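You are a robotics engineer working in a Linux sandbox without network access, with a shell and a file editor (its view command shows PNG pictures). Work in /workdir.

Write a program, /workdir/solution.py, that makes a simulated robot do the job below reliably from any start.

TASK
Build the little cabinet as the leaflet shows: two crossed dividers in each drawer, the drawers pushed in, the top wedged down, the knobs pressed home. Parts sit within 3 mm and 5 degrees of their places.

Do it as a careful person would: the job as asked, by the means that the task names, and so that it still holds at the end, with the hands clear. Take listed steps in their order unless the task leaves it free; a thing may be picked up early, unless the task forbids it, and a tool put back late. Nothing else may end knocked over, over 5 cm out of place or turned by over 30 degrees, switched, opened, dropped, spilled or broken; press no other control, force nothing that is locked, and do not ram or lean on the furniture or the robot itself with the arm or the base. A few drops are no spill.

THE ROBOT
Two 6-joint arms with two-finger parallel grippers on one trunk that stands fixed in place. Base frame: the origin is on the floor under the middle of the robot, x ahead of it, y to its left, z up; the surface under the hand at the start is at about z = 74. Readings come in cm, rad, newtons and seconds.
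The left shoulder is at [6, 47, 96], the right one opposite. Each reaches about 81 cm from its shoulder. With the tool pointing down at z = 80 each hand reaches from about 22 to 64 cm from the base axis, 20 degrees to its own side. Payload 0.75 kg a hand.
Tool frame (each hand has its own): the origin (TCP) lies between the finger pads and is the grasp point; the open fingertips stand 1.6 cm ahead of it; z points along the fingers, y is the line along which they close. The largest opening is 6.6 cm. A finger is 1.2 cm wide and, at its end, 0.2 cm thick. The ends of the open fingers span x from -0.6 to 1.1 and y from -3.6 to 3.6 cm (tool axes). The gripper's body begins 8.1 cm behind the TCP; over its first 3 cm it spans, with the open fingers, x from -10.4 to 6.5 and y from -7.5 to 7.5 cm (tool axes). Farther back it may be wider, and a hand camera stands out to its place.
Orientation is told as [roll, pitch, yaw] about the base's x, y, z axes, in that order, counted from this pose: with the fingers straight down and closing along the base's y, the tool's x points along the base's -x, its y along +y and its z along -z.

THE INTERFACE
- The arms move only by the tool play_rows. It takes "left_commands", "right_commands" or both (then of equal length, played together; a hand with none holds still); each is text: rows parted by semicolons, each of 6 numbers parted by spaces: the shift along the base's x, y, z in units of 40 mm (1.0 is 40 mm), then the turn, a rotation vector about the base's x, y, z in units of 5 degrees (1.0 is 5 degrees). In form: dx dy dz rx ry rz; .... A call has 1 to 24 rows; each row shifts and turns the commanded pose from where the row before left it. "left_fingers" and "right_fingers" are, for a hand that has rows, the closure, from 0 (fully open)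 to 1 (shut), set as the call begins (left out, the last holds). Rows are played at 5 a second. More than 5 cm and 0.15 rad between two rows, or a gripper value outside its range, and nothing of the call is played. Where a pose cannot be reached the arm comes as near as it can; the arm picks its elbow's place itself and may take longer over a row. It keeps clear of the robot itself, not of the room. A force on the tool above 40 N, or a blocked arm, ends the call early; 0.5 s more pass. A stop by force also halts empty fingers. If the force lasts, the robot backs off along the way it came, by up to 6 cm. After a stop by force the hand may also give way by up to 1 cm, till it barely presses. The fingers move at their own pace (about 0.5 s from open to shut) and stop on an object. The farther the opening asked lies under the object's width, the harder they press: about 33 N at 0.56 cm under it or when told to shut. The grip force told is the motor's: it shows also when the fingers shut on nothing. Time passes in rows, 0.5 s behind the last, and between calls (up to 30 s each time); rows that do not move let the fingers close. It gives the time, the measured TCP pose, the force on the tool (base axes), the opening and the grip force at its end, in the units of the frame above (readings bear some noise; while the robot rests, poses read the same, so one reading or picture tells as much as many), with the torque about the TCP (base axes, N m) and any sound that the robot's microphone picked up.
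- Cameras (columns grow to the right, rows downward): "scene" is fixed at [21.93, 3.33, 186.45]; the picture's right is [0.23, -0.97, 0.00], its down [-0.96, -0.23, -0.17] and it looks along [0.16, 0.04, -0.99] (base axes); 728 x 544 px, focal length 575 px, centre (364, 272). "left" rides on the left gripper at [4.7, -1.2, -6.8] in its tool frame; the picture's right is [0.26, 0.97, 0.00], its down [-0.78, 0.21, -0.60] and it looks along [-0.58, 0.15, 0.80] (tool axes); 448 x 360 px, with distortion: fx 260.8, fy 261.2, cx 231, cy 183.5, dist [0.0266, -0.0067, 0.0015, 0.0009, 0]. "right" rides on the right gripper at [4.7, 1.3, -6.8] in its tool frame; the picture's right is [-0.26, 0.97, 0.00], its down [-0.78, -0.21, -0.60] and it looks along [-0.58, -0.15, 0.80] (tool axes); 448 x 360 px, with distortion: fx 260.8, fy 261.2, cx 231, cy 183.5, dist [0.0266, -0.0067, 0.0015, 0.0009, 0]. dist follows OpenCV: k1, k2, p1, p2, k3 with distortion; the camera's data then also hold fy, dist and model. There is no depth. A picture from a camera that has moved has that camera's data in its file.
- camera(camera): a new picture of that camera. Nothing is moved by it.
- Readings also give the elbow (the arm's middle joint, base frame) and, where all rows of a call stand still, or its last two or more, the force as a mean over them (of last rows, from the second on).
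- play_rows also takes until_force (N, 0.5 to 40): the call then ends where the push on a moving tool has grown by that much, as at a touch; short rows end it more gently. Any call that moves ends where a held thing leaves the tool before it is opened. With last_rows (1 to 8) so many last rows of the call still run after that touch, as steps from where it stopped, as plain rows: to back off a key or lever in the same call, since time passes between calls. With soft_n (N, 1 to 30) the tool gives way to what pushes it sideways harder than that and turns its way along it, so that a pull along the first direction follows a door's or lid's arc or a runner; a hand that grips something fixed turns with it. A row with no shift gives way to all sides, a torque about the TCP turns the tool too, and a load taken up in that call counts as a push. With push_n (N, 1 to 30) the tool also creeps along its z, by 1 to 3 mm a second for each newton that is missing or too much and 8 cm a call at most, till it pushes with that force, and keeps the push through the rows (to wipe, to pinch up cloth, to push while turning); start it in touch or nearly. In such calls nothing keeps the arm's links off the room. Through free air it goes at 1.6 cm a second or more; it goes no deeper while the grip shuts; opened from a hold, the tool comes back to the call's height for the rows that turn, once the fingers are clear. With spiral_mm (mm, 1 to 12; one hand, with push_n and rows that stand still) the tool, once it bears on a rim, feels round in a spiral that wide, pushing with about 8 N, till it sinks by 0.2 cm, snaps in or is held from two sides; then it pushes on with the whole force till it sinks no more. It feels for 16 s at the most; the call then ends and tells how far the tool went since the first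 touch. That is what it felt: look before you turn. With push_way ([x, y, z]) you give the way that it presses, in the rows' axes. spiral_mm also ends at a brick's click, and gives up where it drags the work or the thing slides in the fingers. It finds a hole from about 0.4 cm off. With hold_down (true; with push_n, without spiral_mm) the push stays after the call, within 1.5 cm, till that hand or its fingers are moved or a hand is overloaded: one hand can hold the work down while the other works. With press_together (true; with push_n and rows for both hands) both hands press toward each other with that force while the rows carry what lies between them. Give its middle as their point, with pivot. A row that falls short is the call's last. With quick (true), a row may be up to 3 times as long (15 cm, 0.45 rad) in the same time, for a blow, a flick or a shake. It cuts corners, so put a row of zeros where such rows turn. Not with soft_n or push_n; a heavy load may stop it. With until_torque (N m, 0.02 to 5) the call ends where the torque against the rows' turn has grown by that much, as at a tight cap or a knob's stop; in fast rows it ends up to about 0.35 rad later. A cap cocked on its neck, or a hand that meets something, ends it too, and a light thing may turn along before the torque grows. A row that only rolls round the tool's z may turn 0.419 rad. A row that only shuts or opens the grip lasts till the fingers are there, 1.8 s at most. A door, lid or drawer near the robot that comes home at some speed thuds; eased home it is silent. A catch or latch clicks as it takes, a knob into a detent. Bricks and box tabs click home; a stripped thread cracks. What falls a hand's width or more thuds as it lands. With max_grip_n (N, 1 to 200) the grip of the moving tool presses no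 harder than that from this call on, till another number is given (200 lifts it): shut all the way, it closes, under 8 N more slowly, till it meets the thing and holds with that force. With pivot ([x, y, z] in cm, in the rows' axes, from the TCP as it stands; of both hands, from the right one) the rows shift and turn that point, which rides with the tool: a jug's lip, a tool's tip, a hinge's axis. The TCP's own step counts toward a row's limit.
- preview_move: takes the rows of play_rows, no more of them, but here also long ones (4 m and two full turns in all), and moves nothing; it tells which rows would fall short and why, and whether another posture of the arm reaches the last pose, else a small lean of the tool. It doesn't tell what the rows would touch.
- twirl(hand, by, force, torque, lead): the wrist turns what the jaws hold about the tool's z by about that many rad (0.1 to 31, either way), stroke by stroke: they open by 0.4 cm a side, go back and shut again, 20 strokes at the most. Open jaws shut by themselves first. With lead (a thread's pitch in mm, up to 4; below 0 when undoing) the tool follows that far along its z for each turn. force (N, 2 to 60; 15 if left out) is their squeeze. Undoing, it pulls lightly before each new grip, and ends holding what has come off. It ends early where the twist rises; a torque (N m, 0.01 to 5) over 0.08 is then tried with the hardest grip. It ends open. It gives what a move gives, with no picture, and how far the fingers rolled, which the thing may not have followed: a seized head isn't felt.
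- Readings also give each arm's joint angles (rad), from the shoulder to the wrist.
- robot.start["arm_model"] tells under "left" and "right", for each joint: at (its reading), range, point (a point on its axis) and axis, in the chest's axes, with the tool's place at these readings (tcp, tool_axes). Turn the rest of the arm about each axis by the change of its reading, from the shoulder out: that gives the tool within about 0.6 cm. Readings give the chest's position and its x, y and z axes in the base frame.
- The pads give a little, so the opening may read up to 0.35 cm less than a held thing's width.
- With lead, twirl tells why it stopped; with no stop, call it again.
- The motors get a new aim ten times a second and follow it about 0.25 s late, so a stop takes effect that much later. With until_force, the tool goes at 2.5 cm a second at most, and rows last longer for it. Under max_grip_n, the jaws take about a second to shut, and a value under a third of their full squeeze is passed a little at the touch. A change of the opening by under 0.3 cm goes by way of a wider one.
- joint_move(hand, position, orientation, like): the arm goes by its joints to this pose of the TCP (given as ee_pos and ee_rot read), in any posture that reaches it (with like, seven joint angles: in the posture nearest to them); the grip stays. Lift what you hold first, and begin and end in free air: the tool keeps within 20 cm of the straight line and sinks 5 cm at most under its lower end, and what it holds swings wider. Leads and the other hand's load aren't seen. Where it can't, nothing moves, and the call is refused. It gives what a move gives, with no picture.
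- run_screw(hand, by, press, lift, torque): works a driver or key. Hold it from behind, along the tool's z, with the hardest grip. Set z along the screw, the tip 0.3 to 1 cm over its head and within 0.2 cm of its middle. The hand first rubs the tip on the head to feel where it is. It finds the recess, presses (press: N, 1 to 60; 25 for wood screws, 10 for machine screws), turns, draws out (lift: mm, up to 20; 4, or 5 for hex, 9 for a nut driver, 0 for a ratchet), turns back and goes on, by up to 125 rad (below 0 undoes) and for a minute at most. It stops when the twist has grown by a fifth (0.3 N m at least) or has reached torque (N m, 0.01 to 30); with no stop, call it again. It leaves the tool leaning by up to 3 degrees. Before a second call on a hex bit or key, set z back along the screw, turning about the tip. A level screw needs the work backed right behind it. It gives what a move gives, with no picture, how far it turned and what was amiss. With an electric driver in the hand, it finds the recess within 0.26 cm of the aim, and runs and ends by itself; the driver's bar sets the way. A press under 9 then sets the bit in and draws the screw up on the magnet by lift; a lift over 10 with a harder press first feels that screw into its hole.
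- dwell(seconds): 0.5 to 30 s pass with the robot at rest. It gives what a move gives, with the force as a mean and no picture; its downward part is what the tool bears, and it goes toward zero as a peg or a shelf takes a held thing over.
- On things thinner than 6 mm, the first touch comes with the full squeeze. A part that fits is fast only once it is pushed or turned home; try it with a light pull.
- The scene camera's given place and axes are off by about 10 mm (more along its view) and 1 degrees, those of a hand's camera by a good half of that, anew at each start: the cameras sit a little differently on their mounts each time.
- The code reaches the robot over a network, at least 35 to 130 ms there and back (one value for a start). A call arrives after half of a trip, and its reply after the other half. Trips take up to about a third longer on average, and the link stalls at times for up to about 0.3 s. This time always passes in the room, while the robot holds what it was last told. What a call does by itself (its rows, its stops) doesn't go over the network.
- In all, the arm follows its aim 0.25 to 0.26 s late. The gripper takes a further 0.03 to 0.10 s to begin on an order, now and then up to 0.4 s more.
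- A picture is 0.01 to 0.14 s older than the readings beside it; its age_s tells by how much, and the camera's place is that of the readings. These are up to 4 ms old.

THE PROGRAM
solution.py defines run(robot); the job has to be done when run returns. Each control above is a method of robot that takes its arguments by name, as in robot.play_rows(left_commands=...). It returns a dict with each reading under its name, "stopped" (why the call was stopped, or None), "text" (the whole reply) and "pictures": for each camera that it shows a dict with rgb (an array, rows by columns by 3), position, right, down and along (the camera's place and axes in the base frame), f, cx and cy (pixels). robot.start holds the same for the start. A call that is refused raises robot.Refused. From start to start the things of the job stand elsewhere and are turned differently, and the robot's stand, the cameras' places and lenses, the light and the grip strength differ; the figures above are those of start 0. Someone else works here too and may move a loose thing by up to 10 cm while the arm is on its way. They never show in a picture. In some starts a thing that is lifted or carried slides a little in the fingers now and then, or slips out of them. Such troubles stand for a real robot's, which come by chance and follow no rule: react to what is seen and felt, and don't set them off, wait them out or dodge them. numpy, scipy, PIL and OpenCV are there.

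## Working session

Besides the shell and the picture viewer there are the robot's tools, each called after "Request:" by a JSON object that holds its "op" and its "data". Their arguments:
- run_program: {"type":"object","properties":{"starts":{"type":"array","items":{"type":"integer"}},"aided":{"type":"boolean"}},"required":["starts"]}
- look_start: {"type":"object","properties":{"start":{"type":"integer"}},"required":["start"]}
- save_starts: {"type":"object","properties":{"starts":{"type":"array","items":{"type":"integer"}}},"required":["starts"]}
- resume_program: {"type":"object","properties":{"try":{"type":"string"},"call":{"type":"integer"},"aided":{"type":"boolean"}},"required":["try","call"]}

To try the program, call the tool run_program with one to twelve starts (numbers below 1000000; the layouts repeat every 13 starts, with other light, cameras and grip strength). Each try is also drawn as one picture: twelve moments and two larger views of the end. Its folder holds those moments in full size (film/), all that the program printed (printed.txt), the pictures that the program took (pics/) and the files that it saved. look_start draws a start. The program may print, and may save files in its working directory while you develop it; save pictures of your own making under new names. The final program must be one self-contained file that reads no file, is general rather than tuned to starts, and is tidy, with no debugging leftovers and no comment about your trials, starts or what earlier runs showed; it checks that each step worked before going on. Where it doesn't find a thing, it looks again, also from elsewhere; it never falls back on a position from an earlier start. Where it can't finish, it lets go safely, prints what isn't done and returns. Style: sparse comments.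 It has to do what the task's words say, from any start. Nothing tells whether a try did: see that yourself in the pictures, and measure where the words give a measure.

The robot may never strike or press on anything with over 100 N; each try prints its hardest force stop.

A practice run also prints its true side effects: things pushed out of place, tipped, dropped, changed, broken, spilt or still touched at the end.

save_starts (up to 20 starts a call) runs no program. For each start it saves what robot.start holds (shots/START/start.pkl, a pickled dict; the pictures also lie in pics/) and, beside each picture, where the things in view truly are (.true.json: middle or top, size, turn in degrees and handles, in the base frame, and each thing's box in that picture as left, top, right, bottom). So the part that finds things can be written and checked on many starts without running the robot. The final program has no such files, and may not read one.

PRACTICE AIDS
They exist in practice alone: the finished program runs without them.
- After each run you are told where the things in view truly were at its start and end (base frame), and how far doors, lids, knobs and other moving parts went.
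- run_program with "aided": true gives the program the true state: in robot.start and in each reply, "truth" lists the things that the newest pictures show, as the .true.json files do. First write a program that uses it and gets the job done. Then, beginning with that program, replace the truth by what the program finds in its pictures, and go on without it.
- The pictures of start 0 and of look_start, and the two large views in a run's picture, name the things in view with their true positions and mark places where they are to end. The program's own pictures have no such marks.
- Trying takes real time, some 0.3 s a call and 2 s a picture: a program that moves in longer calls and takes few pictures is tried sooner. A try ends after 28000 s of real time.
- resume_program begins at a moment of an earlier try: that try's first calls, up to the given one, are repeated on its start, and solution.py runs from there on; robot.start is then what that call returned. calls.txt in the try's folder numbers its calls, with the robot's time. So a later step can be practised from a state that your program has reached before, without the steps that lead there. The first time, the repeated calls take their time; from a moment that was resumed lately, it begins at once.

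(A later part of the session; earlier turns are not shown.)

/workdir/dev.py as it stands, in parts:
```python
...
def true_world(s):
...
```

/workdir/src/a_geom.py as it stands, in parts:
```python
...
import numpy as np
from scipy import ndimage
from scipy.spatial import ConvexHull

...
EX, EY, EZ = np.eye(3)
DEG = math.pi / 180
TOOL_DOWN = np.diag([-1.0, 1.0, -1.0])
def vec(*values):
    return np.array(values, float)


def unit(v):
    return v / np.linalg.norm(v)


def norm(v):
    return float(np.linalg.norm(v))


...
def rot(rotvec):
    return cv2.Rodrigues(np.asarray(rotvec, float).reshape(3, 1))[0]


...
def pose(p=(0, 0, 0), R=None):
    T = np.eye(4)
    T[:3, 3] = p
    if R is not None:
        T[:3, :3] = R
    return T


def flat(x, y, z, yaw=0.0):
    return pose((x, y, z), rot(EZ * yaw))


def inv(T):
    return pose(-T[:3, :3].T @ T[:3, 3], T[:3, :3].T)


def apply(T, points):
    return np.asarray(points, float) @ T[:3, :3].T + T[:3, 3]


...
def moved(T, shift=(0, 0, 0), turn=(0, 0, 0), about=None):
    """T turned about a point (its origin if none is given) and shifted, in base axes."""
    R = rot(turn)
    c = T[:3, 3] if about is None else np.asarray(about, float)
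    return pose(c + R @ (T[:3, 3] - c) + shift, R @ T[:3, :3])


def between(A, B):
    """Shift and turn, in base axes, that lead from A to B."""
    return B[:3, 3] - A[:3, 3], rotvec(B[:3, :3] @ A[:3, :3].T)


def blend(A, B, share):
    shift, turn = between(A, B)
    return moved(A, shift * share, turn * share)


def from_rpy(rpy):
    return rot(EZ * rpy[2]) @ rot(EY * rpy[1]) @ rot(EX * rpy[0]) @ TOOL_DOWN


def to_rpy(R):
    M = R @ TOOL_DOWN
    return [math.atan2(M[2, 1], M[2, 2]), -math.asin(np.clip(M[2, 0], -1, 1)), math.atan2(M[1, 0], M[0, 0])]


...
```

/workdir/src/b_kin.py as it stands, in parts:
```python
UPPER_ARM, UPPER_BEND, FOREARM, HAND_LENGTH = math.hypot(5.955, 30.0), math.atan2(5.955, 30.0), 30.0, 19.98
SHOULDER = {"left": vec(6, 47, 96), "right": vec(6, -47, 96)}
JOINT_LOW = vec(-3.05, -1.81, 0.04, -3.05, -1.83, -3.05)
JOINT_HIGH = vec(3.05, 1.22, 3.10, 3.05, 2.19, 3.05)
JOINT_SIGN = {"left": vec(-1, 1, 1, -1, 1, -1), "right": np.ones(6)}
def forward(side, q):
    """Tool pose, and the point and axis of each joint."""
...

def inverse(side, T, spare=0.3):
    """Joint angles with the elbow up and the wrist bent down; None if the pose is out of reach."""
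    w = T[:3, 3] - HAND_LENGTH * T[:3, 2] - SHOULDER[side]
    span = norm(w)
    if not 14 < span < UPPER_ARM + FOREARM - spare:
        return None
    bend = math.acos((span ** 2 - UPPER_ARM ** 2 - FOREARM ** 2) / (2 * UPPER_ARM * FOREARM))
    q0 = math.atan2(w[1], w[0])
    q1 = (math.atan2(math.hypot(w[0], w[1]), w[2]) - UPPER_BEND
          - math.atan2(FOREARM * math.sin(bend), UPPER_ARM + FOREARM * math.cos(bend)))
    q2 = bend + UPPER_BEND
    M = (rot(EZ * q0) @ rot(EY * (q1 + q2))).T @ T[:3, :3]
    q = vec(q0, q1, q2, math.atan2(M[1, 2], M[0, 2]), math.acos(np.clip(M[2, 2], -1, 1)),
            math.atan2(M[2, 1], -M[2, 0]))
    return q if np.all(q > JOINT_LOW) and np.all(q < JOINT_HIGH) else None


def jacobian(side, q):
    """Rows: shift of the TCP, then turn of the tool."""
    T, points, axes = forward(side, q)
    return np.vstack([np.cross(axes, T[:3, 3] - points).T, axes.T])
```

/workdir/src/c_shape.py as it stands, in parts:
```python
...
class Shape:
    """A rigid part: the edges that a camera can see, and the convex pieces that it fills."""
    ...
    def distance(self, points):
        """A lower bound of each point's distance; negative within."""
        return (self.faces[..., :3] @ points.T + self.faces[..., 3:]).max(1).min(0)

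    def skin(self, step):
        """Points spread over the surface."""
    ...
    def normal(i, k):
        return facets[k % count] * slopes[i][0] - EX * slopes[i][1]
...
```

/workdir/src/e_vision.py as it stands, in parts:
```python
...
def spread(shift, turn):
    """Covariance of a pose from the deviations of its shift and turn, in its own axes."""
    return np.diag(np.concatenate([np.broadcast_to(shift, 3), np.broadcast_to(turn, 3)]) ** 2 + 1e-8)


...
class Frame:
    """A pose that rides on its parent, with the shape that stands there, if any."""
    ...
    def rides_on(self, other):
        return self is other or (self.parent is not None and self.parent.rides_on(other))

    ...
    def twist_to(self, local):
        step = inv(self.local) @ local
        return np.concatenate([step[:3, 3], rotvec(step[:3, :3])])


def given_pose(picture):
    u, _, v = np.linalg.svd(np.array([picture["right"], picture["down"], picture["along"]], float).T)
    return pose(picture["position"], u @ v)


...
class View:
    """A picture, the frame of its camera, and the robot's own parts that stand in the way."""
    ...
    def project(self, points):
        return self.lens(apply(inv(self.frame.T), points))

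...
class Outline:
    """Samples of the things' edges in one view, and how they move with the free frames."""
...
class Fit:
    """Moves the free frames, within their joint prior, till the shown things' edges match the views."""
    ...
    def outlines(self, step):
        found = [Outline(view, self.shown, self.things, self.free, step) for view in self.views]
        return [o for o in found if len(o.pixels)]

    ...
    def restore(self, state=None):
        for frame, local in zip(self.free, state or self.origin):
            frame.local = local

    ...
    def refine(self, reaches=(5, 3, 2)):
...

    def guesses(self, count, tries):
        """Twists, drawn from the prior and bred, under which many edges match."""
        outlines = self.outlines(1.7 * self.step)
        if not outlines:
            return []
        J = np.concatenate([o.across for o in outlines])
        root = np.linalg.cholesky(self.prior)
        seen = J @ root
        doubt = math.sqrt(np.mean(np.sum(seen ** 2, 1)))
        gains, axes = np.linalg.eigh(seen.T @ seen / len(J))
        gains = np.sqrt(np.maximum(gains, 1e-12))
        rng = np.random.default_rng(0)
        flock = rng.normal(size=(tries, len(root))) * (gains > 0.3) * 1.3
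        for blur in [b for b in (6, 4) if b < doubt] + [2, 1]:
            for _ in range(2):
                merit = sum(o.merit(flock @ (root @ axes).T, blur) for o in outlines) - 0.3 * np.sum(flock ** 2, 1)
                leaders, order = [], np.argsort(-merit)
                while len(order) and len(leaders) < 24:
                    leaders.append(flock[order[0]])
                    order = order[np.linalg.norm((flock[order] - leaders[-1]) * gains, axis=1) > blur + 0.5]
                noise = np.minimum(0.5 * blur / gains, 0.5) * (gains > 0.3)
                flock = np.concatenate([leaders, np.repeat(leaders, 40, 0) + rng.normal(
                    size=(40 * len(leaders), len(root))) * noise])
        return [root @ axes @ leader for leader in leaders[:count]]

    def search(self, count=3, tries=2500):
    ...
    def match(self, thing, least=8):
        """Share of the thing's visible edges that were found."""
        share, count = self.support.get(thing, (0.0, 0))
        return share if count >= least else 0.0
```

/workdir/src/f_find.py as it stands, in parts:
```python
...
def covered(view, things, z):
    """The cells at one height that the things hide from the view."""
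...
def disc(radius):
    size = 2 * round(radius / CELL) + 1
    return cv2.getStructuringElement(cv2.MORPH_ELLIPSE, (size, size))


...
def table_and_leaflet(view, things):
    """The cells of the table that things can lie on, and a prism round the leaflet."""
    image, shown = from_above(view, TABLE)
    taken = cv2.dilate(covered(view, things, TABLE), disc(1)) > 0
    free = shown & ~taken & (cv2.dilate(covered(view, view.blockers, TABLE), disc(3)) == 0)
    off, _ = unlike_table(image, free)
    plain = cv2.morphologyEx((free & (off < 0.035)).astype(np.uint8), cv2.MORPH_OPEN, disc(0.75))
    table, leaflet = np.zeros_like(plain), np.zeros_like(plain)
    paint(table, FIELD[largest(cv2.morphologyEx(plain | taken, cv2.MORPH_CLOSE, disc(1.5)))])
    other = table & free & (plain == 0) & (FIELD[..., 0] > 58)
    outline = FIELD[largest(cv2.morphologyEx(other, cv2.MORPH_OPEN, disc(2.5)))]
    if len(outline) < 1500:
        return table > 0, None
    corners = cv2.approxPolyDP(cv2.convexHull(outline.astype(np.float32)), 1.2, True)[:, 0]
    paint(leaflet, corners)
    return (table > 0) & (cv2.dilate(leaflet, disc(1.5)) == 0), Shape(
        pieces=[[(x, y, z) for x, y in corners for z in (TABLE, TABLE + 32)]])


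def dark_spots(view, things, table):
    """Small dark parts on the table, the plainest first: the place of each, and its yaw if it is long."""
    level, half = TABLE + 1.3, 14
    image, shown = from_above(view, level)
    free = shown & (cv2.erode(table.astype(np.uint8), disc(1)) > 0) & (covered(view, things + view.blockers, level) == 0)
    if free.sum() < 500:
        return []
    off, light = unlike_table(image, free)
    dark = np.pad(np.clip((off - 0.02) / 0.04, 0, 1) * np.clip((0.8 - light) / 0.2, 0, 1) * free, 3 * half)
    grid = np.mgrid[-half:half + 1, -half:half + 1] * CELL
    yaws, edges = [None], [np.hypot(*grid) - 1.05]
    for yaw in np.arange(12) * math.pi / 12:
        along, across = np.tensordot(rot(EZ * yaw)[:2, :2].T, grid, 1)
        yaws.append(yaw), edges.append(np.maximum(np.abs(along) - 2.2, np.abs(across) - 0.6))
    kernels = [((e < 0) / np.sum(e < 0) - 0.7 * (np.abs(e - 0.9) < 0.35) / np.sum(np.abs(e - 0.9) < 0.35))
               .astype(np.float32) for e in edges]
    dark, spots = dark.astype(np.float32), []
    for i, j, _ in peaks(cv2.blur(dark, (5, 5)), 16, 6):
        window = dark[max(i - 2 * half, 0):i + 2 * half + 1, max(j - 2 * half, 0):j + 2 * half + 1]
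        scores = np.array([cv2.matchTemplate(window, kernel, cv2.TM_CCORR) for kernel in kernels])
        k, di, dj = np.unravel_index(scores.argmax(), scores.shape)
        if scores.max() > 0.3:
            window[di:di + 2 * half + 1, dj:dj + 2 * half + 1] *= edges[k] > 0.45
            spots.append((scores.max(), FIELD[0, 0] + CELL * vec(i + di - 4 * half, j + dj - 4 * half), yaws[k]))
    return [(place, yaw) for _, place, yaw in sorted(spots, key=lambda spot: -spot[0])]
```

View /workdir/v/a.png

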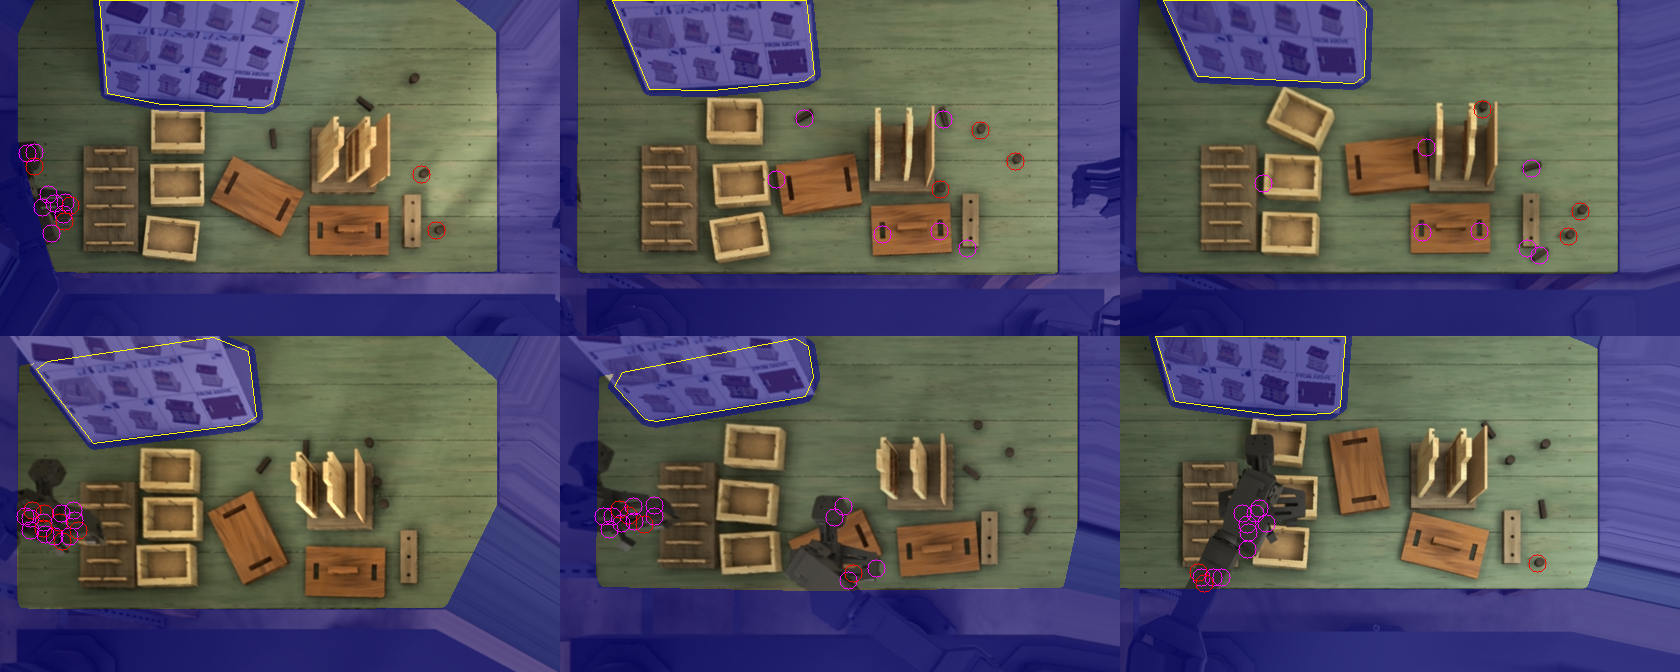

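```bash
cd /workdir && cat > t6.py <<'EOF'
exec(open('dev.py').read())
from scipy.optimize import least_squares
E={4:[(135,297),(317,197),(52,182),(268,72)],2:[(931-728,131),(1122-728,162),(923-728,-8),(1137-728,22)]}
for s in (4,2):
    log,p=pickle.load(open(f'runs/006_start{s}/log.pkl','rb'))
    cam=Frame(given_pose(p));v=View(p,cam);W=true_world(s)
    f=Fit([v],W,W,[cam],spread(1.2,0.02)).search(6,8000)
    def res(x):
        T=flat(x[0],x[1],74,x[2])@pose((0,0,0),rot(EY*x[3]))
        r=(v.project(apply(T,[[0,x[4]/2,0],[0,-x[4]/2,0],[0,x[4]/2,x[5]],[0,-x[4]/2,x[5]]]))-E[s])
        if s==2: r[2]*=0.05
        return r.ravel()
    r=least_squares(res,[68,25,0,0.3,42,30]);print(r.x,r.fun)
EOF
python t6.py
```

```text
[66.344 24.705 -0.079  0.497 41.856 30.639] [ 0.221 -0.484  0.471  0.105 -0.309  0.192 -0.279  0.142]
[70.525 28.835  0.053  0.304 42.731 34.068] [ 0.032  0.056 -0.2   -0.084 -0.665 -0.176  0.174  0.033]
```

```bash
cd /workdir && python - <<'EOF'
s=open('src/b_kin.py').read()
a=s.index('def inverse');b=s.index('def jacobian')
s=s[:a]+'''def span_of(side, T):
    """The way from the shoulder to the wrist."""
    return T[:3, 3] - HAND_LENGTH * T[:3, 2] - SHOULDER[side]


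def inverse(side, T):
    """Joint angles with the elbow up and the wrist bent down."""
    w = span_of(side, T)
    bend = math.acos(min(1.0, (w @ w - UPPER_ARM ** 2 - FOREARM ** 2) / (2 * UPPER_ARM * FOREARM)))
    q0 = math.atan2(w[1], w[0])
    q1 = (math.atan2(math.hypot(w[0], w[1]), w[2]) - UPPER_BEND
          - math.atan2(FOREARM * math.sin(bend), UPPER_ARM + FOREARM * math.cos(bend)))
    q2 = bend + UPPER_BEND
    M = (rot(EZ * q0) @ rot(EY * (q1 + q2))).T @ T[:3, :3]
    return vec(q0, q1, q2, math.atan2(M[1, 2], M[0, 2]), math.acos(max(-1.0, min(1.0, M[2, 2]))),
               math.atan2(M[2, 1], -M[2, 0]))


'''+s[b:]
s=s.replace('JOINT_LOW = vec(-3.05, -1.81, 0.04, -3.05, -1.83, -3.05)','JOINT_LOW = vec(-1.9, -1.6, 0.52, -2.9, 0.16, -3.0)')
s=s.replace('JOINT_HIGH = vec(3.05, 1.22, 3.10, 3.05, 2.19, 3.05)','JOINT_HIGH = vec(1.9, 1.17, 2.9, 2.9, 2.1, 3.0)')
open('src/b_kin.py','w').write(s)
s=open('src/f_find.py').read()
s=s.replace('''    return (table > 0) & (cv2.dilate(leaflet, disc(1.5)) == 0), Shape(
        pieces=[[(x, y, z) for x, y in corners for z in (TABLE, TABLE + 32)]])''','''    return (table > 0) & (cv2.dilate(leaflet, disc(1.5)) == 0), Shape(
        pieces=[[(x + 0.25 * rise, y, TABLE + rise) for x, y in corners for rise in (0, 30)]])''')
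s=s.replace('''    free = shown & (cv2.erode(table.astype(np.uint8), disc(1)) > 0) & (covered(view, things + view.blockers, level) == 0)
''','''    hidden = cv2.morphologyEx(cv2.dilate(covered(view, things, level), disc(0.25)), cv2.MORPH_CLOSE, disc(1))
    hidden |= cv2.dilate(covered(view, view.blockers, level), disc(2))
    free = shown & (cv2.erode(table.astype(np.uint8), disc(1)) > 0) & (hidden == 0)
''')
open('src/f_find.py','w').write(s)
EOF
cat > src/g_arm.py <<'EOF'
MOUNTS = {"left": pose((4.745, -1.233, -6.853), rot((-0.5436, -0.4188, 1.264))),
          "right": pose((4.745, 1.233, -6.853), rot((-0.4481, -0.5825, 1.7588)))}
OPEN = 6.6
FINGER_TIP = vec(0.35, 0, 1.47)
# How far a joint stays off its command: per N m that it bears, and by its friction (rad).
SAG = vec(0, 2.85, 2.85, 8.2, 6.7, 12) / 1000
FRICTION, FRICTION_BY_LOAD = vec(5.5, 3.8, 7.2, 2.4, 1.5, 6) / 1000, vec(0, 1.2, 0, 1.9, 1.7, 0) / 1000
# Doubt about the joints' zeros, the shoulder's pose and the fingers' pose on the wrist.
ARM_DOUBT = np.diag(np.repeat([0.012, 0.04, 0.6, 0.006, 0.2, 0.008], 3) ** 2)
READING_DOUBT = spread(0.02, 0.001)


def skew(v):
    return np.cross(np.eye(3), v)


class Arm:
    """Where an arm truly is, from its readings and the errors found in them so far."""

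    def __init__(self, side):
        self.side = side
        self.zero, self.base, self.tip = np.zeros(6), np.eye(4), np.eye(4)
        self.tool = Frame(np.eye(4), None, PALM)
        self.camera = Frame(MOUNTS[side], self.tool)
        self.fingers = [Frame(np.eye(4), self.tool, FINGERS[sign]) for sign in (1, -1)]
        self.limbs = [Frame(np.eye(4), None, LIMB), Frame(np.eye(4), None, LIMB)]
        self.body = [self.tool] + self.fingers + self.limbs
        self.q, self.gap, self.aim = np.zeros(6), OPEN, np.eye(4)
        self.held, self.load, self.bias = None, 0.0, np.zeros(6)

    def read(self, reply):
        self.q = inverse(self.side, pose(reply[self.side + "_ee_pos"], from_rpy(reply[self.side + "_ee_rot"])))
        self.gap = reply[self.side + "_finger_gap"]
        self.refresh()

    def refresh(self):
        T, points, axes = forward(self.side, self.q + self.zero)
        self.tool.local = self.base @ T @ self.tip
        for finger, sign in zip(self.fingers, (1, -1)):
            finger.local = pose((0, sign * self.gap / 2, 0))
        for limb, start, end in zip(self.limbs, points[1:3], points[2:4]):
            along = unit(end - start)
            limb.local = self.base @ pose(start, np.column_stack([np.cross(axes[1], along), axes[1], along]))

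    def pose_at(self, q):
        return self.base @ forward(self.side, q + self.zero)[0] @ self.tip

    def joints(self, T):
        return inverse(self.side, inv(self.base) @ T @ inv(self.tip)) - self.zero

    def solve(self, T):
        """Joint readings that bring the tool to a pose; None if it is out of reach."""
        if norm(span_of(self.side, T)) > 62:
            return None
        q = self.joints(T)
        return q if np.all(q > JOINT_LOW) and np.all(q < JOINT_HIGH) else None

    def sensitivity(self):
        """How the tool's pose, in its own axes, changes with the arm's errors."""
        T = self.tool.local
        by_base = np.eye(6)
        by_base[:3, 3:] = -skew(T[:3, 3] - SHOULDER[self.side])
        moves = np.hstack([jacobian(self.side, self.q + self.zero), by_base])
        return np.hstack([np.kron(np.eye(2), T[:3, :3].T) @ moves, np.eye(6)])

    def nudge(self, change):
        self.zero = self.zero + change[:6]
        self.base = moved(np.eye(4), change[6:9], change[9:12], SHOULDER[self.side]) @ self.base
        self.tip = self.tip @ pose(change[12:15], rot(change[15:]))
        self.refresh()

    def command(self, q, sense):
        """The aim under which the joints come to rest at q, when each arrives in the given sense."""
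        T, points, axes = forward(self.side, q)
        torque = np.zeros(6)
        for mass, place, last in ((1.19, points[2], 1), (1.05, apply(T, (-1.2, 0, -10.2)), 5), (self.load, T[:3, 3], 5)):
            arms = place - points
            torque += 0.0981 * mass * (arms[:, 0] * axes[:, 1] - arms[:, 1] * axes[:, 0]) * (np.arange(6) <= last)
        return q + self.bias - SAG * torque + sense * (FRICTION + FRICTION_BY_LOAD * np.abs(torque))

    def cloud(self, qs, gap, cargo=()):
        """Points on the hand, the forearm and the cargo at each posture, and the radius that each stands for."""
        fingers = [FINGERS[sign].skin(0.7) + (0, sign * gap / 2, 0) for sign in (1, -1)]
        groups = fingers + [apply(T, shape.skin(1.2)) for shape, T in cargo] + [PALM.skin(1.8)]
        local = np.concatenate(groups)
        radii = np.concatenate([np.zeros(len(local) - len(groups[-1])), np.full(len(groups[-1]), 0.5), np.full(9, 4.0)])
        cloud = []
        for q in qs:
            T, points, _ = forward(self.side, q + self.zero)
            cloud.append(np.concatenate([apply(self.base @ T @ self.tip, local), np.linspace(points[2], points[3], 9)]))
        return np.array(cloud), radii


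class Belief:
    """One Kalman filter over the arms' errors, the scene camera and the poses of the things."""

    def __init__(self, arms):
        self.P, self.slots = np.zeros((0, 0)), {}
        self.owners = {arm.tool: arm for arm in arms}
        for arm in arms:
            self.reset(arm, ARM_DOUBT)

    def reset(self, key, covariance):
        if key not in self.slots:
            self.slots[key] = slice(len(self.P), len(self.P) + len(covariance))
            self.P = np.pad(self.P, (0, len(covariance)))
        s = self.slots[key]
        self.P[s], self.P[:, s] = 0, 0
        self.P[s, s] = covariance

    def loosen(self, key, covariance):
        self.P[self.slots[key], self.slots[key]] += covariance

    def movers(self, frames):
        """The uncertain frames that these ride on."""
        found = []
        for frame in frames:
            while frame is not None:
                if frame not in found and (frame in self.slots or frame in self.owners):
                    found.append(frame)
                frame = frame.parent
        return found

    def prior(self, frames):
        A, noise = np.zeros((6 * len(frames), len(self.P))), 1e-9 * np.eye(6 * len(frames))
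        for k, frame in enumerate(frames):
            rows = slice(6 * k, 6 * k + 6)
            if frame in self.owners:
                A[rows, self.slots[self.owners[frame]]] = self.owners[frame].sensitivity()
                noise[rows, rows] = READING_DOUBT
            else:
                A[rows, self.slots[frame]] = np.eye(6)
        return A, A @ self.P @ A.T + noise

    def absorb(self, fit):
        twist = np.concatenate([Frame(local).twist_to(frame.local) for frame, local in zip(fit.free, fit.origin)])
        fit.restore()
        A, prior = self.prior(fit.free)
        gain = np.linalg.solve(prior, A @ self.P).T
        change = gain @ twist
        self.P -= gain @ (prior - fit.covariance) @ gain.T
        self.P = (self.P + self.P.T) / 2
        for key, s in self.slots.items():
            key.nudge(change[s])
EOF
cat > src/h_bench.py <<'EOF'
PARKED = {"left": pose((27, 56, 107), TOOL_DOWN), "right": pose((28, -52, 107), TOOL_DOWN)}
FAR = 3.0


class Trouble(Exception):
    """A step did not work; the job looks again and tries anew."""


def least_gap(cloud, radii, things, floor=True):
    """For each set of points, its least distance from the things and the table, up to FAR."""
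    gaps = np.minimum((cloud[..., 2] - radii).min(1) - TABLE, FAR) if floor else np.full(len(cloud), FAR)
    low, high = (cloud - radii[:, None]).min(1) - FAR, (cloud + radii[:, None]).max(1) + FAR
    for thing in things:
        T, shape = thing.T, thing.shape
        middle, half = apply(T, shape.middle), np.abs(T[:3, :3]) @ (shape.high - shape.middle)
        sets = np.nonzero(np.all((low < middle + half) & (high > middle - half), 1))[0]
        if len(sets):
            local = apply(inv(T), cloud[sets])
            beyond = np.abs(local - shape.middle) - (shape.high - shape.middle)
            apart = np.maximum(np.maximum(beyond[..., 0], beyond[..., 1]), beyond[..., 2])
            near = apart - radii < gaps[sets, None]
            if near.any():
                apart[near] = np.maximum(apart[near], shape.distance(local[near]))
            gaps[sets] = np.minimum(gaps[sets], (apart - radii).min(1))
    return gaps


def eased(count):
    share = np.arange(1, count + 1) / count
    return 0.2 * share + 0.8 * share ** 2 * (3 - 2 * share)


class Bench:
    """The robot, what it believes about the table, and the means to look and to move."""

    def __init__(self, robot):
        self.robot = robot
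        self.left, self.right = self.arms = [Arm("left"), Arm("right")]
        self.belief = Belief(self.arms)
        self.things, self.fixtures, self.table = [], [Frame(np.eye(4), None, STAND)], None
        self.scene_camera = Frame(given_pose(robot.start["pictures"]["scene"]))
        self.belief.reset(self.scene_camera, spread((0.8, 0.8, 1.2), 0.015))
        self.rng = np.random.default_rng(0)
        self.take(robot.start)

    def take(self, reply):
        self.reply = reply
        for arm in self.arms:
            arm.read(reply)
        return reply

    def other(self, arm):
        return self.right if arm is self.left else self.left

    def add(self, thing, covariance):
        self.things.append(thing)
        self.belief.reset(thing, covariance)

    # Looking

    def view(self, arm=None):
        name = "scene" if arm is None else arm.side
        picture = self.take(self.robot.camera(camera=name))["pictures"][name]
        if arm is None:
            return View(picture, self.scene_camera, self.left.body + self.right.body)
        return View(picture, arm.camera, arm.fingers + self.other(arm).body)

    def fit(self, views, skip=()):
        """The best match of all things in view, not yet believed."""
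        shown = [thing for thing in self.things if thing not in skip]
        counts = sum(np.bincount(Outline(view, shown, self.things, step=8).owner, minlength=len(shown))
                     for view in views)
        shown = [thing for thing, count in zip(shown, counts) if count > 3]
        free = self.belief.movers([view.frame for view in views] + shown)
        fit = Fit(views, shown, self.things, free, self.belief.prior(free)[1])
        doubt = fit.doubt()
        if doubt > 6:
            return fit.search(6, 8000)
        return fit.search(2, 1500) if doubt > 1.8 else fit.refine((4, 3, 2))

    def learn(self, views):
        """Updates the belief from the views; tells how well each thing in them matched."""
        for thing in self.things:
            if thing.parent is None:
                self.belief.loosen(thing, spread(0.006, 0.0006) * np.outer(*[level_axes(thing.T)] * 2))
        fit = self.fit(views)
        matches = {thing: fit.match(thing) for thing, (_, count) in fit.support.items() if count >= 8}
        poor = [thing for thing, share in matches.items() if share < 0.4]
        if poor and len(poor) < len(matches):
            fit.restore()
            fit = self.fit(views, poor)
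        if fit.overall() > 0.5:
            self.belief.absorb(fit)
        else:
            fit.restore()
        return matches

    def look(self, *arms):
        self.views = [self.view(arm) for arm in arms]
        return self.learn(self.views)

    # Keeping clear

    def cargo(self, arm):
        back = inv(arm.tool.T)
        return [(thing.shape, back @ thing.T) for thing in self.things if thing.rides_on(arm.tool)]

    def clearance(self, arm, qs, gap=None, cargo=(), skip=(), alone=False):
        """The least distance of the arm from everything else, at each posture."""
        cloud, radii = arm.cloud(qs, arm.gap if gap is None else gap, cargo)
        other = self.other(arm)
        things = [thing for thing in self.things if not thing.rides_on(arm.tool)
                  and not any(thing.rides_on(frame) for frame in skip)]
        gaps = least_gap(cloud, radii, things + self.fixtures)
        return gaps if alone else np.minimum(gaps, least_gap(cloud, radii + 1.5, other.body, False))

    def route(self, arm, goal, margin):
        """Postures that lead to the goal by straight runs of the joints; None if there is no way."""
        cargo, ends = self.cargo(arm), np.array([arm.q, goal])
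        at_ends = self.clearance(arm, ends, cargo=cargo) - 0.15
        places = np.array([arm.pose_at(q)[:3, 3] for q in ends])
        upright = arm.held is not None and arm.held.shape is DRAWER

        def passable(a, b):
            qs = np.linspace(a, b, 3 + int(rows_between(a, b) * 2.5))
            poses = np.array([arm.pose_at(q) for q in qs])
            away = np.linalg.norm(poses[:, None, :3, 3] - places, axis=2)
            if upright and (poses @ arm.held.local)[:, 2, 2].min() < 0.85:
                return False
            return np.all(self.clearance(arm, qs, cargo=cargo) > np.minimum((at_ends + 0.25 * away).min(1), margin))

        nodes, known = list(ends), {}
        for q in ends:
            T = arm.pose_at(q)
            nodes += [arm.solve(moved(T, way)) for way in (4 * EZ, 10 * EZ, 18 * EZ, -6 * T[:3, 2], -13 * T[:3, 2])]
            nodes += [q - vec(0, lift, 0, 0, -lift * (q[4] < 1.6), 0) for lift in (0.15, 0.35)]
        for extra in (0, 25, 50):
            for _ in range(extra):
                nodes.append(ends[0] + (ends[1] - ends[0]) * self.rng.uniform(size=6)
                             + self.rng.normal(vec(0, -0.35, 0, 0, 0, 0), vec(0.35, 0.3, 0.3, 0.2, 0.3, 0.2)))
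            nodes[2:] = [q for q in nodes[2:] if q is not None and np.all(q > JOINT_LOW) and np.all(q < JOINT_HIGH)]
            costs = np.array([[rows_between(a, b) + 2 for b in nodes] for a in nodes])
            for _ in range(40):
                for (i, j), free in known.items():
                    if not free:
                        costs[i, j] = costs[j, i] = 0
                before = dijkstra(costs, indices=1, return_predecessors=True)[1]
                if before[0] < 0:
                    break
                path = [0]
                while path[-1] != 1:
                    path.append(before[path[-1]])
                for i, j in zip(path, path[1:]):
                    if (i, j) not in known:
                        known[i, j] = passable(nodes[i], nodes[j])
                    if not known[i, j]:
                        break
                else:
                    return [nodes[i] for i in path]
        return None

    # Moving

    def place_joints(self, arm, T):
        """Sets the commanded pose anew, wherever it was."""
        self.take(self.robot.joint_move(hand=arm.side, position=T[:3, 3].tolist(), orientation=to_rpy(T[:3, :3])))
        arm.aim, arm.bias = T, np.zeros(6)

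    def play(self, arm, aims, gap=None):
        rows = []
        for q in aims:
            T = forward(arm.side, q)[0]
            shift, turn = between(arm.aim, T)
            count = 1 + int(max(norm(shift) / 4.9, norm(turn) / 0.148))
            rows += [" ".join(f"{v / count:.6f}" for v in (*(shift / 4), *(turn / DEG / 5)))] * count
            arm.aim = T
        fingers = {} if gap is None else {arm.side + "_fingers": float(np.clip(1 - gap / OPEN, 0, 1))}
        for first in range(0, len(rows), 24):
            reply = self.take(self.robot.play_rows(**{arm.side + "_commands": ";".join(rows[first:first + 24])}, **fingers))
            if reply["stopped"]:
                self.place_joints(arm, forward(arm.side, arm.command(arm.q, 0))[0])
                raise Trouble(f"the {arm.side} arm was stopped: {reply['stopped']}")

    def follow(self, arm, qs, gap=None):
        """Runs through the postures, one a row, making up for sag and friction."""
        at, aims = arm.q, []
        for q in qs:
            sense = np.clip((q - at) / 0.002, -1, 1)
            at = np.where(np.abs(sense) == 1, q, at)
            aims.append(arm.command(q, sense))
        self.play(arm, aims, gap)

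    def travel(self, arm, goal, gap=None, margin=1.8):
        path = self.route(arm, goal, margin)
        if path is None and self.park(self.other(arm)):
            path = self.route(arm, goal, margin)
        if path is None:
            raise Trouble(f"the {arm.side} arm finds no free way")
        self.follow(arm, [a + (b - a) * share for a, b in zip(path, path[1:])
                          for share in eased(2 + int(1.3 * rows_between(a, b)))], gap)

    def park(self, arm):
        """Takes the arm out of the way; tells whether it had to move."""
        goal = arm.solve(PARKED[arm.side])
        if rows_between(arm.q, goal) < 1:
            return False
        self.travel(arm, goal)
        return True

    def line(self, arm, start, end, step):
        shift, turn = between(start, end)
        count = 1 + int(max(norm(shift), 15 * norm(turn)) / step)
        return [arm.joints(blend(start, end, (k + 1) / count)) for k in range(count)]

    def slide(self, arm, T, step=1.2, gap=None):
        """Moves the tool straight to a pose."""
        qs = self.line(arm, arm.tool.T, T, step)
        if np.any(np.array(qs) < JOINT_LOW - 0.1) or np.any(np.array(qs) > JOINT_HIGH + 0.05):
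            raise Trouble(f"the {arm.side} arm cannot reach")
        self.follow(arm, qs, gap)

    def settle(self, arm, T, tolerance=0.1, point=FINGER_TIP, tries=4):
        """Corrects the tool in free air till a point on it is where it should be."""
        goal = arm.joints(T)
        for _ in range(tries):
            if norm(apply(T, point) - apply(arm.tool.T, point)) < tolerance:
                break
            moving = np.abs(goal - arm.q) > 0.002
            self.follow(arm, [goal])
            arm.bias += 0.3 * np.clip(goal - arm.q, -0.01, 0.01) * moving

    def set_fingers(self, arm, gap, rows=2):
        self.follow(arm, [arm.q] * rows, gap)


def rows_between(a, b):
    """About how many rows a straight run of the joints takes."""
    d = b - a
    return max(math.hypot(55 * d[0], 45 * d[1] + 25 * d[2], 22 * d[2], 12 * d[3], 15 * d[4]) / 4.5,
               math.hypot(abs(d[0]) * 0.5 + abs(d[5]) + 0.7 * abs(d[3]), d[1] + d[2] + d[4]) / 0.15)


def level_axes(T):
    """Which of a frame's own shifts and turns keep it lying on the table."""
    up = np.abs(T[2, :3]) > 0.7
    return np.concatenate([~up, up]).astype(float)
EOF
python - <<'EOF'
s=open('/workdir/src/a_geom.py').read()
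s=s.replace('from scipy import ndimage\n','from scipy.sparse.csgraph import dijkstra\n')
open('/workdir/src/a_geom.py','w').write(s)
s=open('/workdir/src/e_vision.py').read()
s=s.replace('''    def guesses(self''','''    def doubt(self):
        """By how many pixels the edges of the least certain thing may be off."""
        worst = 0.0
        for o in self.outlines(2 * self.step):
            variance = np.sum((o.across @ self.prior) * o.across, 1)
            worst = max(worst, np.max(np.bincount(o.owner, variance) / np.maximum(np.bincount(o.owner), 1)))
        return math.sqrt(worst)

    def guesses(self''')
s+='''
    def overall(self, least=12):
        total = sum(count for _, count in self.support.values())
        return sum(share * count for share, count in self.support.values()) / total if total >= least else 0.0
'''
open('/workdir/src/e_vision.py','w').write(s)
EOF
```

```text
(no output)
```

```bash
cd /workdir && ls -la . src old runs && wc -l src/*.py && cat build.py dev.py sheet.py
```

```text
.:
total 68
drwxr-xr-x  9 agent agent 4096 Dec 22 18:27 .
drwxr-xr-x 22 root  root  4096 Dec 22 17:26 ..
-rw-r--r--  1 agent agent  258 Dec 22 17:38 build.py
-rw-r--r--  1 agent agent 3034 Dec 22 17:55 dev.py
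drwxr-xr-x  3 agent agent 4096 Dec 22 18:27 old
drwxr-xr-x  2 agent agent 4096 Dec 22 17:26 pics
drwxr-xr-x 11 agent agent 4096 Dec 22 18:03 runs
-rw-r--r--  1 agent agent  709 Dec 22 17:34 sheet.py
drwxr-xr-x 15 agent agent 4096 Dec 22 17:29 shots
-rw-r--r--  1 agent agent 6349 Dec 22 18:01 solution.py
drwxr-xr-x  2 agent agent 4096 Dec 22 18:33 src
drwxr-xr-x  3 agent agent 4096 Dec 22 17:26 start0
-rw-r--r--  1 agent agent  769 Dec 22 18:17 t5.py
-rw-r--r--  1 agent agent  661 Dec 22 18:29 t6.py
-rw-r--r--  1 agent agent 2201 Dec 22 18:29 t7.py
drwxr-xr-x  2 agent agent 4096 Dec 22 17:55 v

old:
total 96
drwxr-xr-x 3 agent agent 4096 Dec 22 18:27 .
drwxr-xr-x 9 agent agent 4096 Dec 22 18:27 ..
-rw-r--r-- 1 agent agent 2108 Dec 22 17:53 k1.py
-rw-r--r-- 1 agent agent 1077 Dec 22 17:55 k2.py
-rw-r--r-- 1 agent agent 2407 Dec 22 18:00 k3.py
-rw-r--r-- 1 agent agent 1138 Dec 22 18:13 k4.py
-rw-r--r-- 1 agent agent  763 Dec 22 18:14 k5.py
-rw-r--r-- 1 agent agent 1107 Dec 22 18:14 k6.py
-rw-r--r-- 1 agent agent 1705 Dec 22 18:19 k7.py
-rw-r--r-- 1 agent agent 1255 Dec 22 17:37 m1.py
-rw-r--r-- 1 agent agent 1350 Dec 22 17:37 m2.py
-rw-r--r-- 1 agent agent  424 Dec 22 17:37 m3.py
-rw-r--r-- 1 agent agent 1169 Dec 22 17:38 m4.py
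-rw-r--r-- 1 agent agent 3763 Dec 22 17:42 m5.py
-rw-r--r-- 1 agent agent 7592 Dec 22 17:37 meas.py
drwxr-xr-x 2 agent agent 4096 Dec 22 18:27 src0
-rw-r--r-- 1 agent agent  346 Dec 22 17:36 t1.py
-rw-r--r-- 1 agent agent  446 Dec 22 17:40 t2.py
-rw-r--r-- 1 agent agent  335 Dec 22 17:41 t3.py
-rw-r--r-- 1 agent agent 1535 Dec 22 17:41 t4.py
-rw-r--r-- 1 agent agent 1603 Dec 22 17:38 x1.py
-rw-r--r-- 1 agent agent 2102 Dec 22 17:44 x2.py
-rw-r--r-- 1 agent agent 1985 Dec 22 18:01 x3.py

runs:
total 44
drwxr-xr-x 11 agent agent 4096 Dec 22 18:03 .
drwxr-xr-x  9 agent agent 4096 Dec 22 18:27 ..
drwxr-xr-x  3 agent agent 4096 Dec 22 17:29 002_start1
drwxr-xr-x  4 agent agent 4096 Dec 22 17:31 003_start0
drwxr-xr-x  4 agent agent 4096 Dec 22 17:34 004_start4
drwxr-xr-x  4 agent agent 4096 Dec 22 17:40 005_start4
drwxr-xr-x  4 agent agent 4096 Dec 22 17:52 006_start10
drwxr-xr-x  4 agent agent 4096 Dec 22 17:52 006_start2
drwxr-xr-x  4 agent agent 4096 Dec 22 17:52 006_start4
drwxr-xr-x  4 agent agent 4096 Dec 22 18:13 007_start15
drwxr-xr-x  4 agent agent 4096 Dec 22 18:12 007_start4

src:
total 72
drwxr-xr-x 2 agent agent  4096 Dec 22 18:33 .
drwxr-xr-x 9 agent agent  4096 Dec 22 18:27 ..
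-rw-r--r-- 1 agent agent  2402 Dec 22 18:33 a_geom.py
-rw-r--r-- 1 agent agent  1872 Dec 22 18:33 b_kin.py
-rw-r--r-- 1 agent agent  8019 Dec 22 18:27 c_shape.py
-rw-r--r-- 1 agent agent  4057 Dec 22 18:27 d_parts.py
-rw-r--r-- 1 agent agent 13616 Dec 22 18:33 e_vision.py
-rw-r--r-- 1 agent agent  7248 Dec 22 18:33 f_find.py
-rw-r--r-- 1 agent agent  6630 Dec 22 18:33 g_arm.py
-rw-r--r-- 1 agent agent 11270 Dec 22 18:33 h_bench.py
  100 src/a_geom.py
   44 src/b_kin.py
  142 src/c_shape.py
   74 src/d_parts.py
  282 src/e_vision.py
  139 src/f_find.py
  144 src/g_arm.py
  246 src/h_bench.py
 1171 total
import sys
files=sys.argv[1:]
out='\n\n'.join(open(f if f.endswith('.py') else f'/workdir/src/{f}.py').read().strip('\n')+'\n' for f in files)
open('/workdir/solution.py','w').write(out)
compile(out,'solution.py','exec')
print(len(out.splitlines()),'lines')
import pickle,json,glob,sys,os,time
import numpy as np
np.set_printoptions(precision=3,suppress=True,linewidth=170)
for _f in sorted(glob.glob('/workdir/src/*.py')):
    exec(compile(open(_f).read(),_f,'exec'))
def loadpic(f):
    f=f.replace('.png','')
    p=json.load(open(f+'.json'));p['rgb']=cv2.imread(f+'.png')[:,:,::-1].copy();return p
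def start(s): return pickle.load(open(f'/workdir/shots/{s}/start.pkl','rb'))
def truth(s):
    seen={}
    for c in ['scene','left','right']:
        for t in json.load(open(f'/workdir/shots/{s}/pics/000_{c}.true.json'))['things']: seen[(t['name'],tuple(t['centre']))]=t
    return [seen[k] for k in sorted(seen)]
def draw(v,shown,things=None,sc=1.4,step=4,col=(255,0,0)):
    im=cv2.resize(np.ascontiguousarray(v.rgb[:,:,::-1]),None,fx=sc,fy=sc,interpolation=cv2.INTER_CUBIC)
    o=Outline(v,shown,shown if things is None else things,(),step)
    for p in (o.pixels+0.5)*sc-0.5: cv2.circle(im,(int(p[0]*16),int(p[1]*16)),10,col,-1,cv2.LINE_AA,4)
    return im[::-1,::-1].copy() if v.size[0]<500 else im
def grid(ims,cols,out='/workdir/v/a.png'):
    ims=list(ims)
    while len(ims)%cols: ims.append(ims[0]*0)
    cv2.imwrite(out,np.vstack([np.hstack(ims[i:i+cols]) for i in range(0,len(ims),cols)]))
def label(im,t):
    cv2.putText(im,str(t),(5,18),0,0.5,(0,255,255),1);return im
def true_world(s):
    W=[];tr=truth(s)
    for t in tr:
        x,y,z=t['centre'];a=(t['yaw']+90)*DEG;n=t['name']
        if n=='cabinet foot': W.append(Frame(flat(x,y,76.2,a),None,FOOT,'foot'))
        if n=='cabinet top': W.append(Frame(flat(x,y,74,a),None,TOP,'top'))
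        if n=='drawer box': W.append(Frame(flat(x,y,74,a),None,DRAWER,'drawer'))
        if n=='cabinet back':
            R=Frame(flat(x,y+6.2,74),None,PANEL_RACK,'rack');W.append(R)
            W+=[Frame(pose((0,6,2.2)),R,SIDES[1],'sideL'),Frame(pose((0,-1,2.2)),R,SIDES[-1],'sideR'),Frame(pose((0,-6.0,0.55),rot(EX*0.037)@rot(EZ*-math.pi/2)),R,BACK,'back')]
    x,y,z=[t for t in tr if t['name']=='long divider'][0]['centre']
    R=Frame(flat(x+11.22,y,74),None,DIVIDER_RACK,'drack');W.append(R)
    W+=[Frame(pose((-11.22+4.5*i,0,0.6)),R,(LONG_DIVIDER,SHORT_DIVIDER)[i%2],'div') for i in range(6)]
    return W
def scatter(x,y,title='',w=300,h=220,c=None,yl=None,line=False):
    im=np.full((h,w,3),255,np.uint8);x=np.array(x,float);y=np.array(y,float)
    x0,x1=x.min(),x.max()+1e-9;y0,y1=yl or (y.min(),y.max()+1e-9)
    P=np.c_[10+(x-x0)/(x1-x0)*(w-20),h-20-(y-y0)/(y1-y0)*(h-40)].astype(int)
    col=np.zeros((len(x),3)) if c is None else cv2.applyColorMap((255*(np.array(c,float)-np.min(c))/(np.ptp(np.array(c,float))+1e-9)).astype(np.uint8)[:,None],cv2.COLORMAP_JET)[:,0]
    for p,k in zip(P,col): cv2.circle(im,tuple(map(int,p)),2,tuple(map(int,k)),-1)
    if line: cv2.polylines(im,[P.astype(np.int32)],False,(0,0,0))
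    cv2.putText(im,f'{title} y[{y0:.3g},{y1:.3g}]',(3,12),0,0.4,(0,0,200),1);cv2.putText(im,f'x[{x0:.3g},{x1:.3g}]',(3,h-4),0,0.4,(0,0,200),1)
    cv2.rectangle(im,(0,0),(w-1,h-1),(150,150,150));return im
import cv2,numpy as np,sys,glob,os
def sheet(files,out='v/a.png',cols=3,sc=1.4,flip=True):
    ims=[]
    for f in files:
        im=cv2.imread(f) if isinstance(f,str) else f
        if isinstance(f,str) and flip and 'scene' not in f and 'film' not in f: im=im[::-1,::-1]
        im=cv2.resize(im,(int(448*sc),int(360*sc)),interpolation=cv2.INTER_CUBIC)
        if isinstance(f,str): cv2.putText(im,os.path.basename(f)[:-4],(5,20),0,0.6,(0,255,255),1)
        ims.append(im)
    while len(ims)%cols: ims.append(ims[0]*0)
    cv2.imwrite(out,np.vstack([np.hstack(ims[i:i+cols]) for i in range(0,len(ims),cols)]))
if __name__=='__main__':
    sheet(sys.argv[4:],sys.argv[1],int(sys.argv[2]),float(sys.argv[3]))
```

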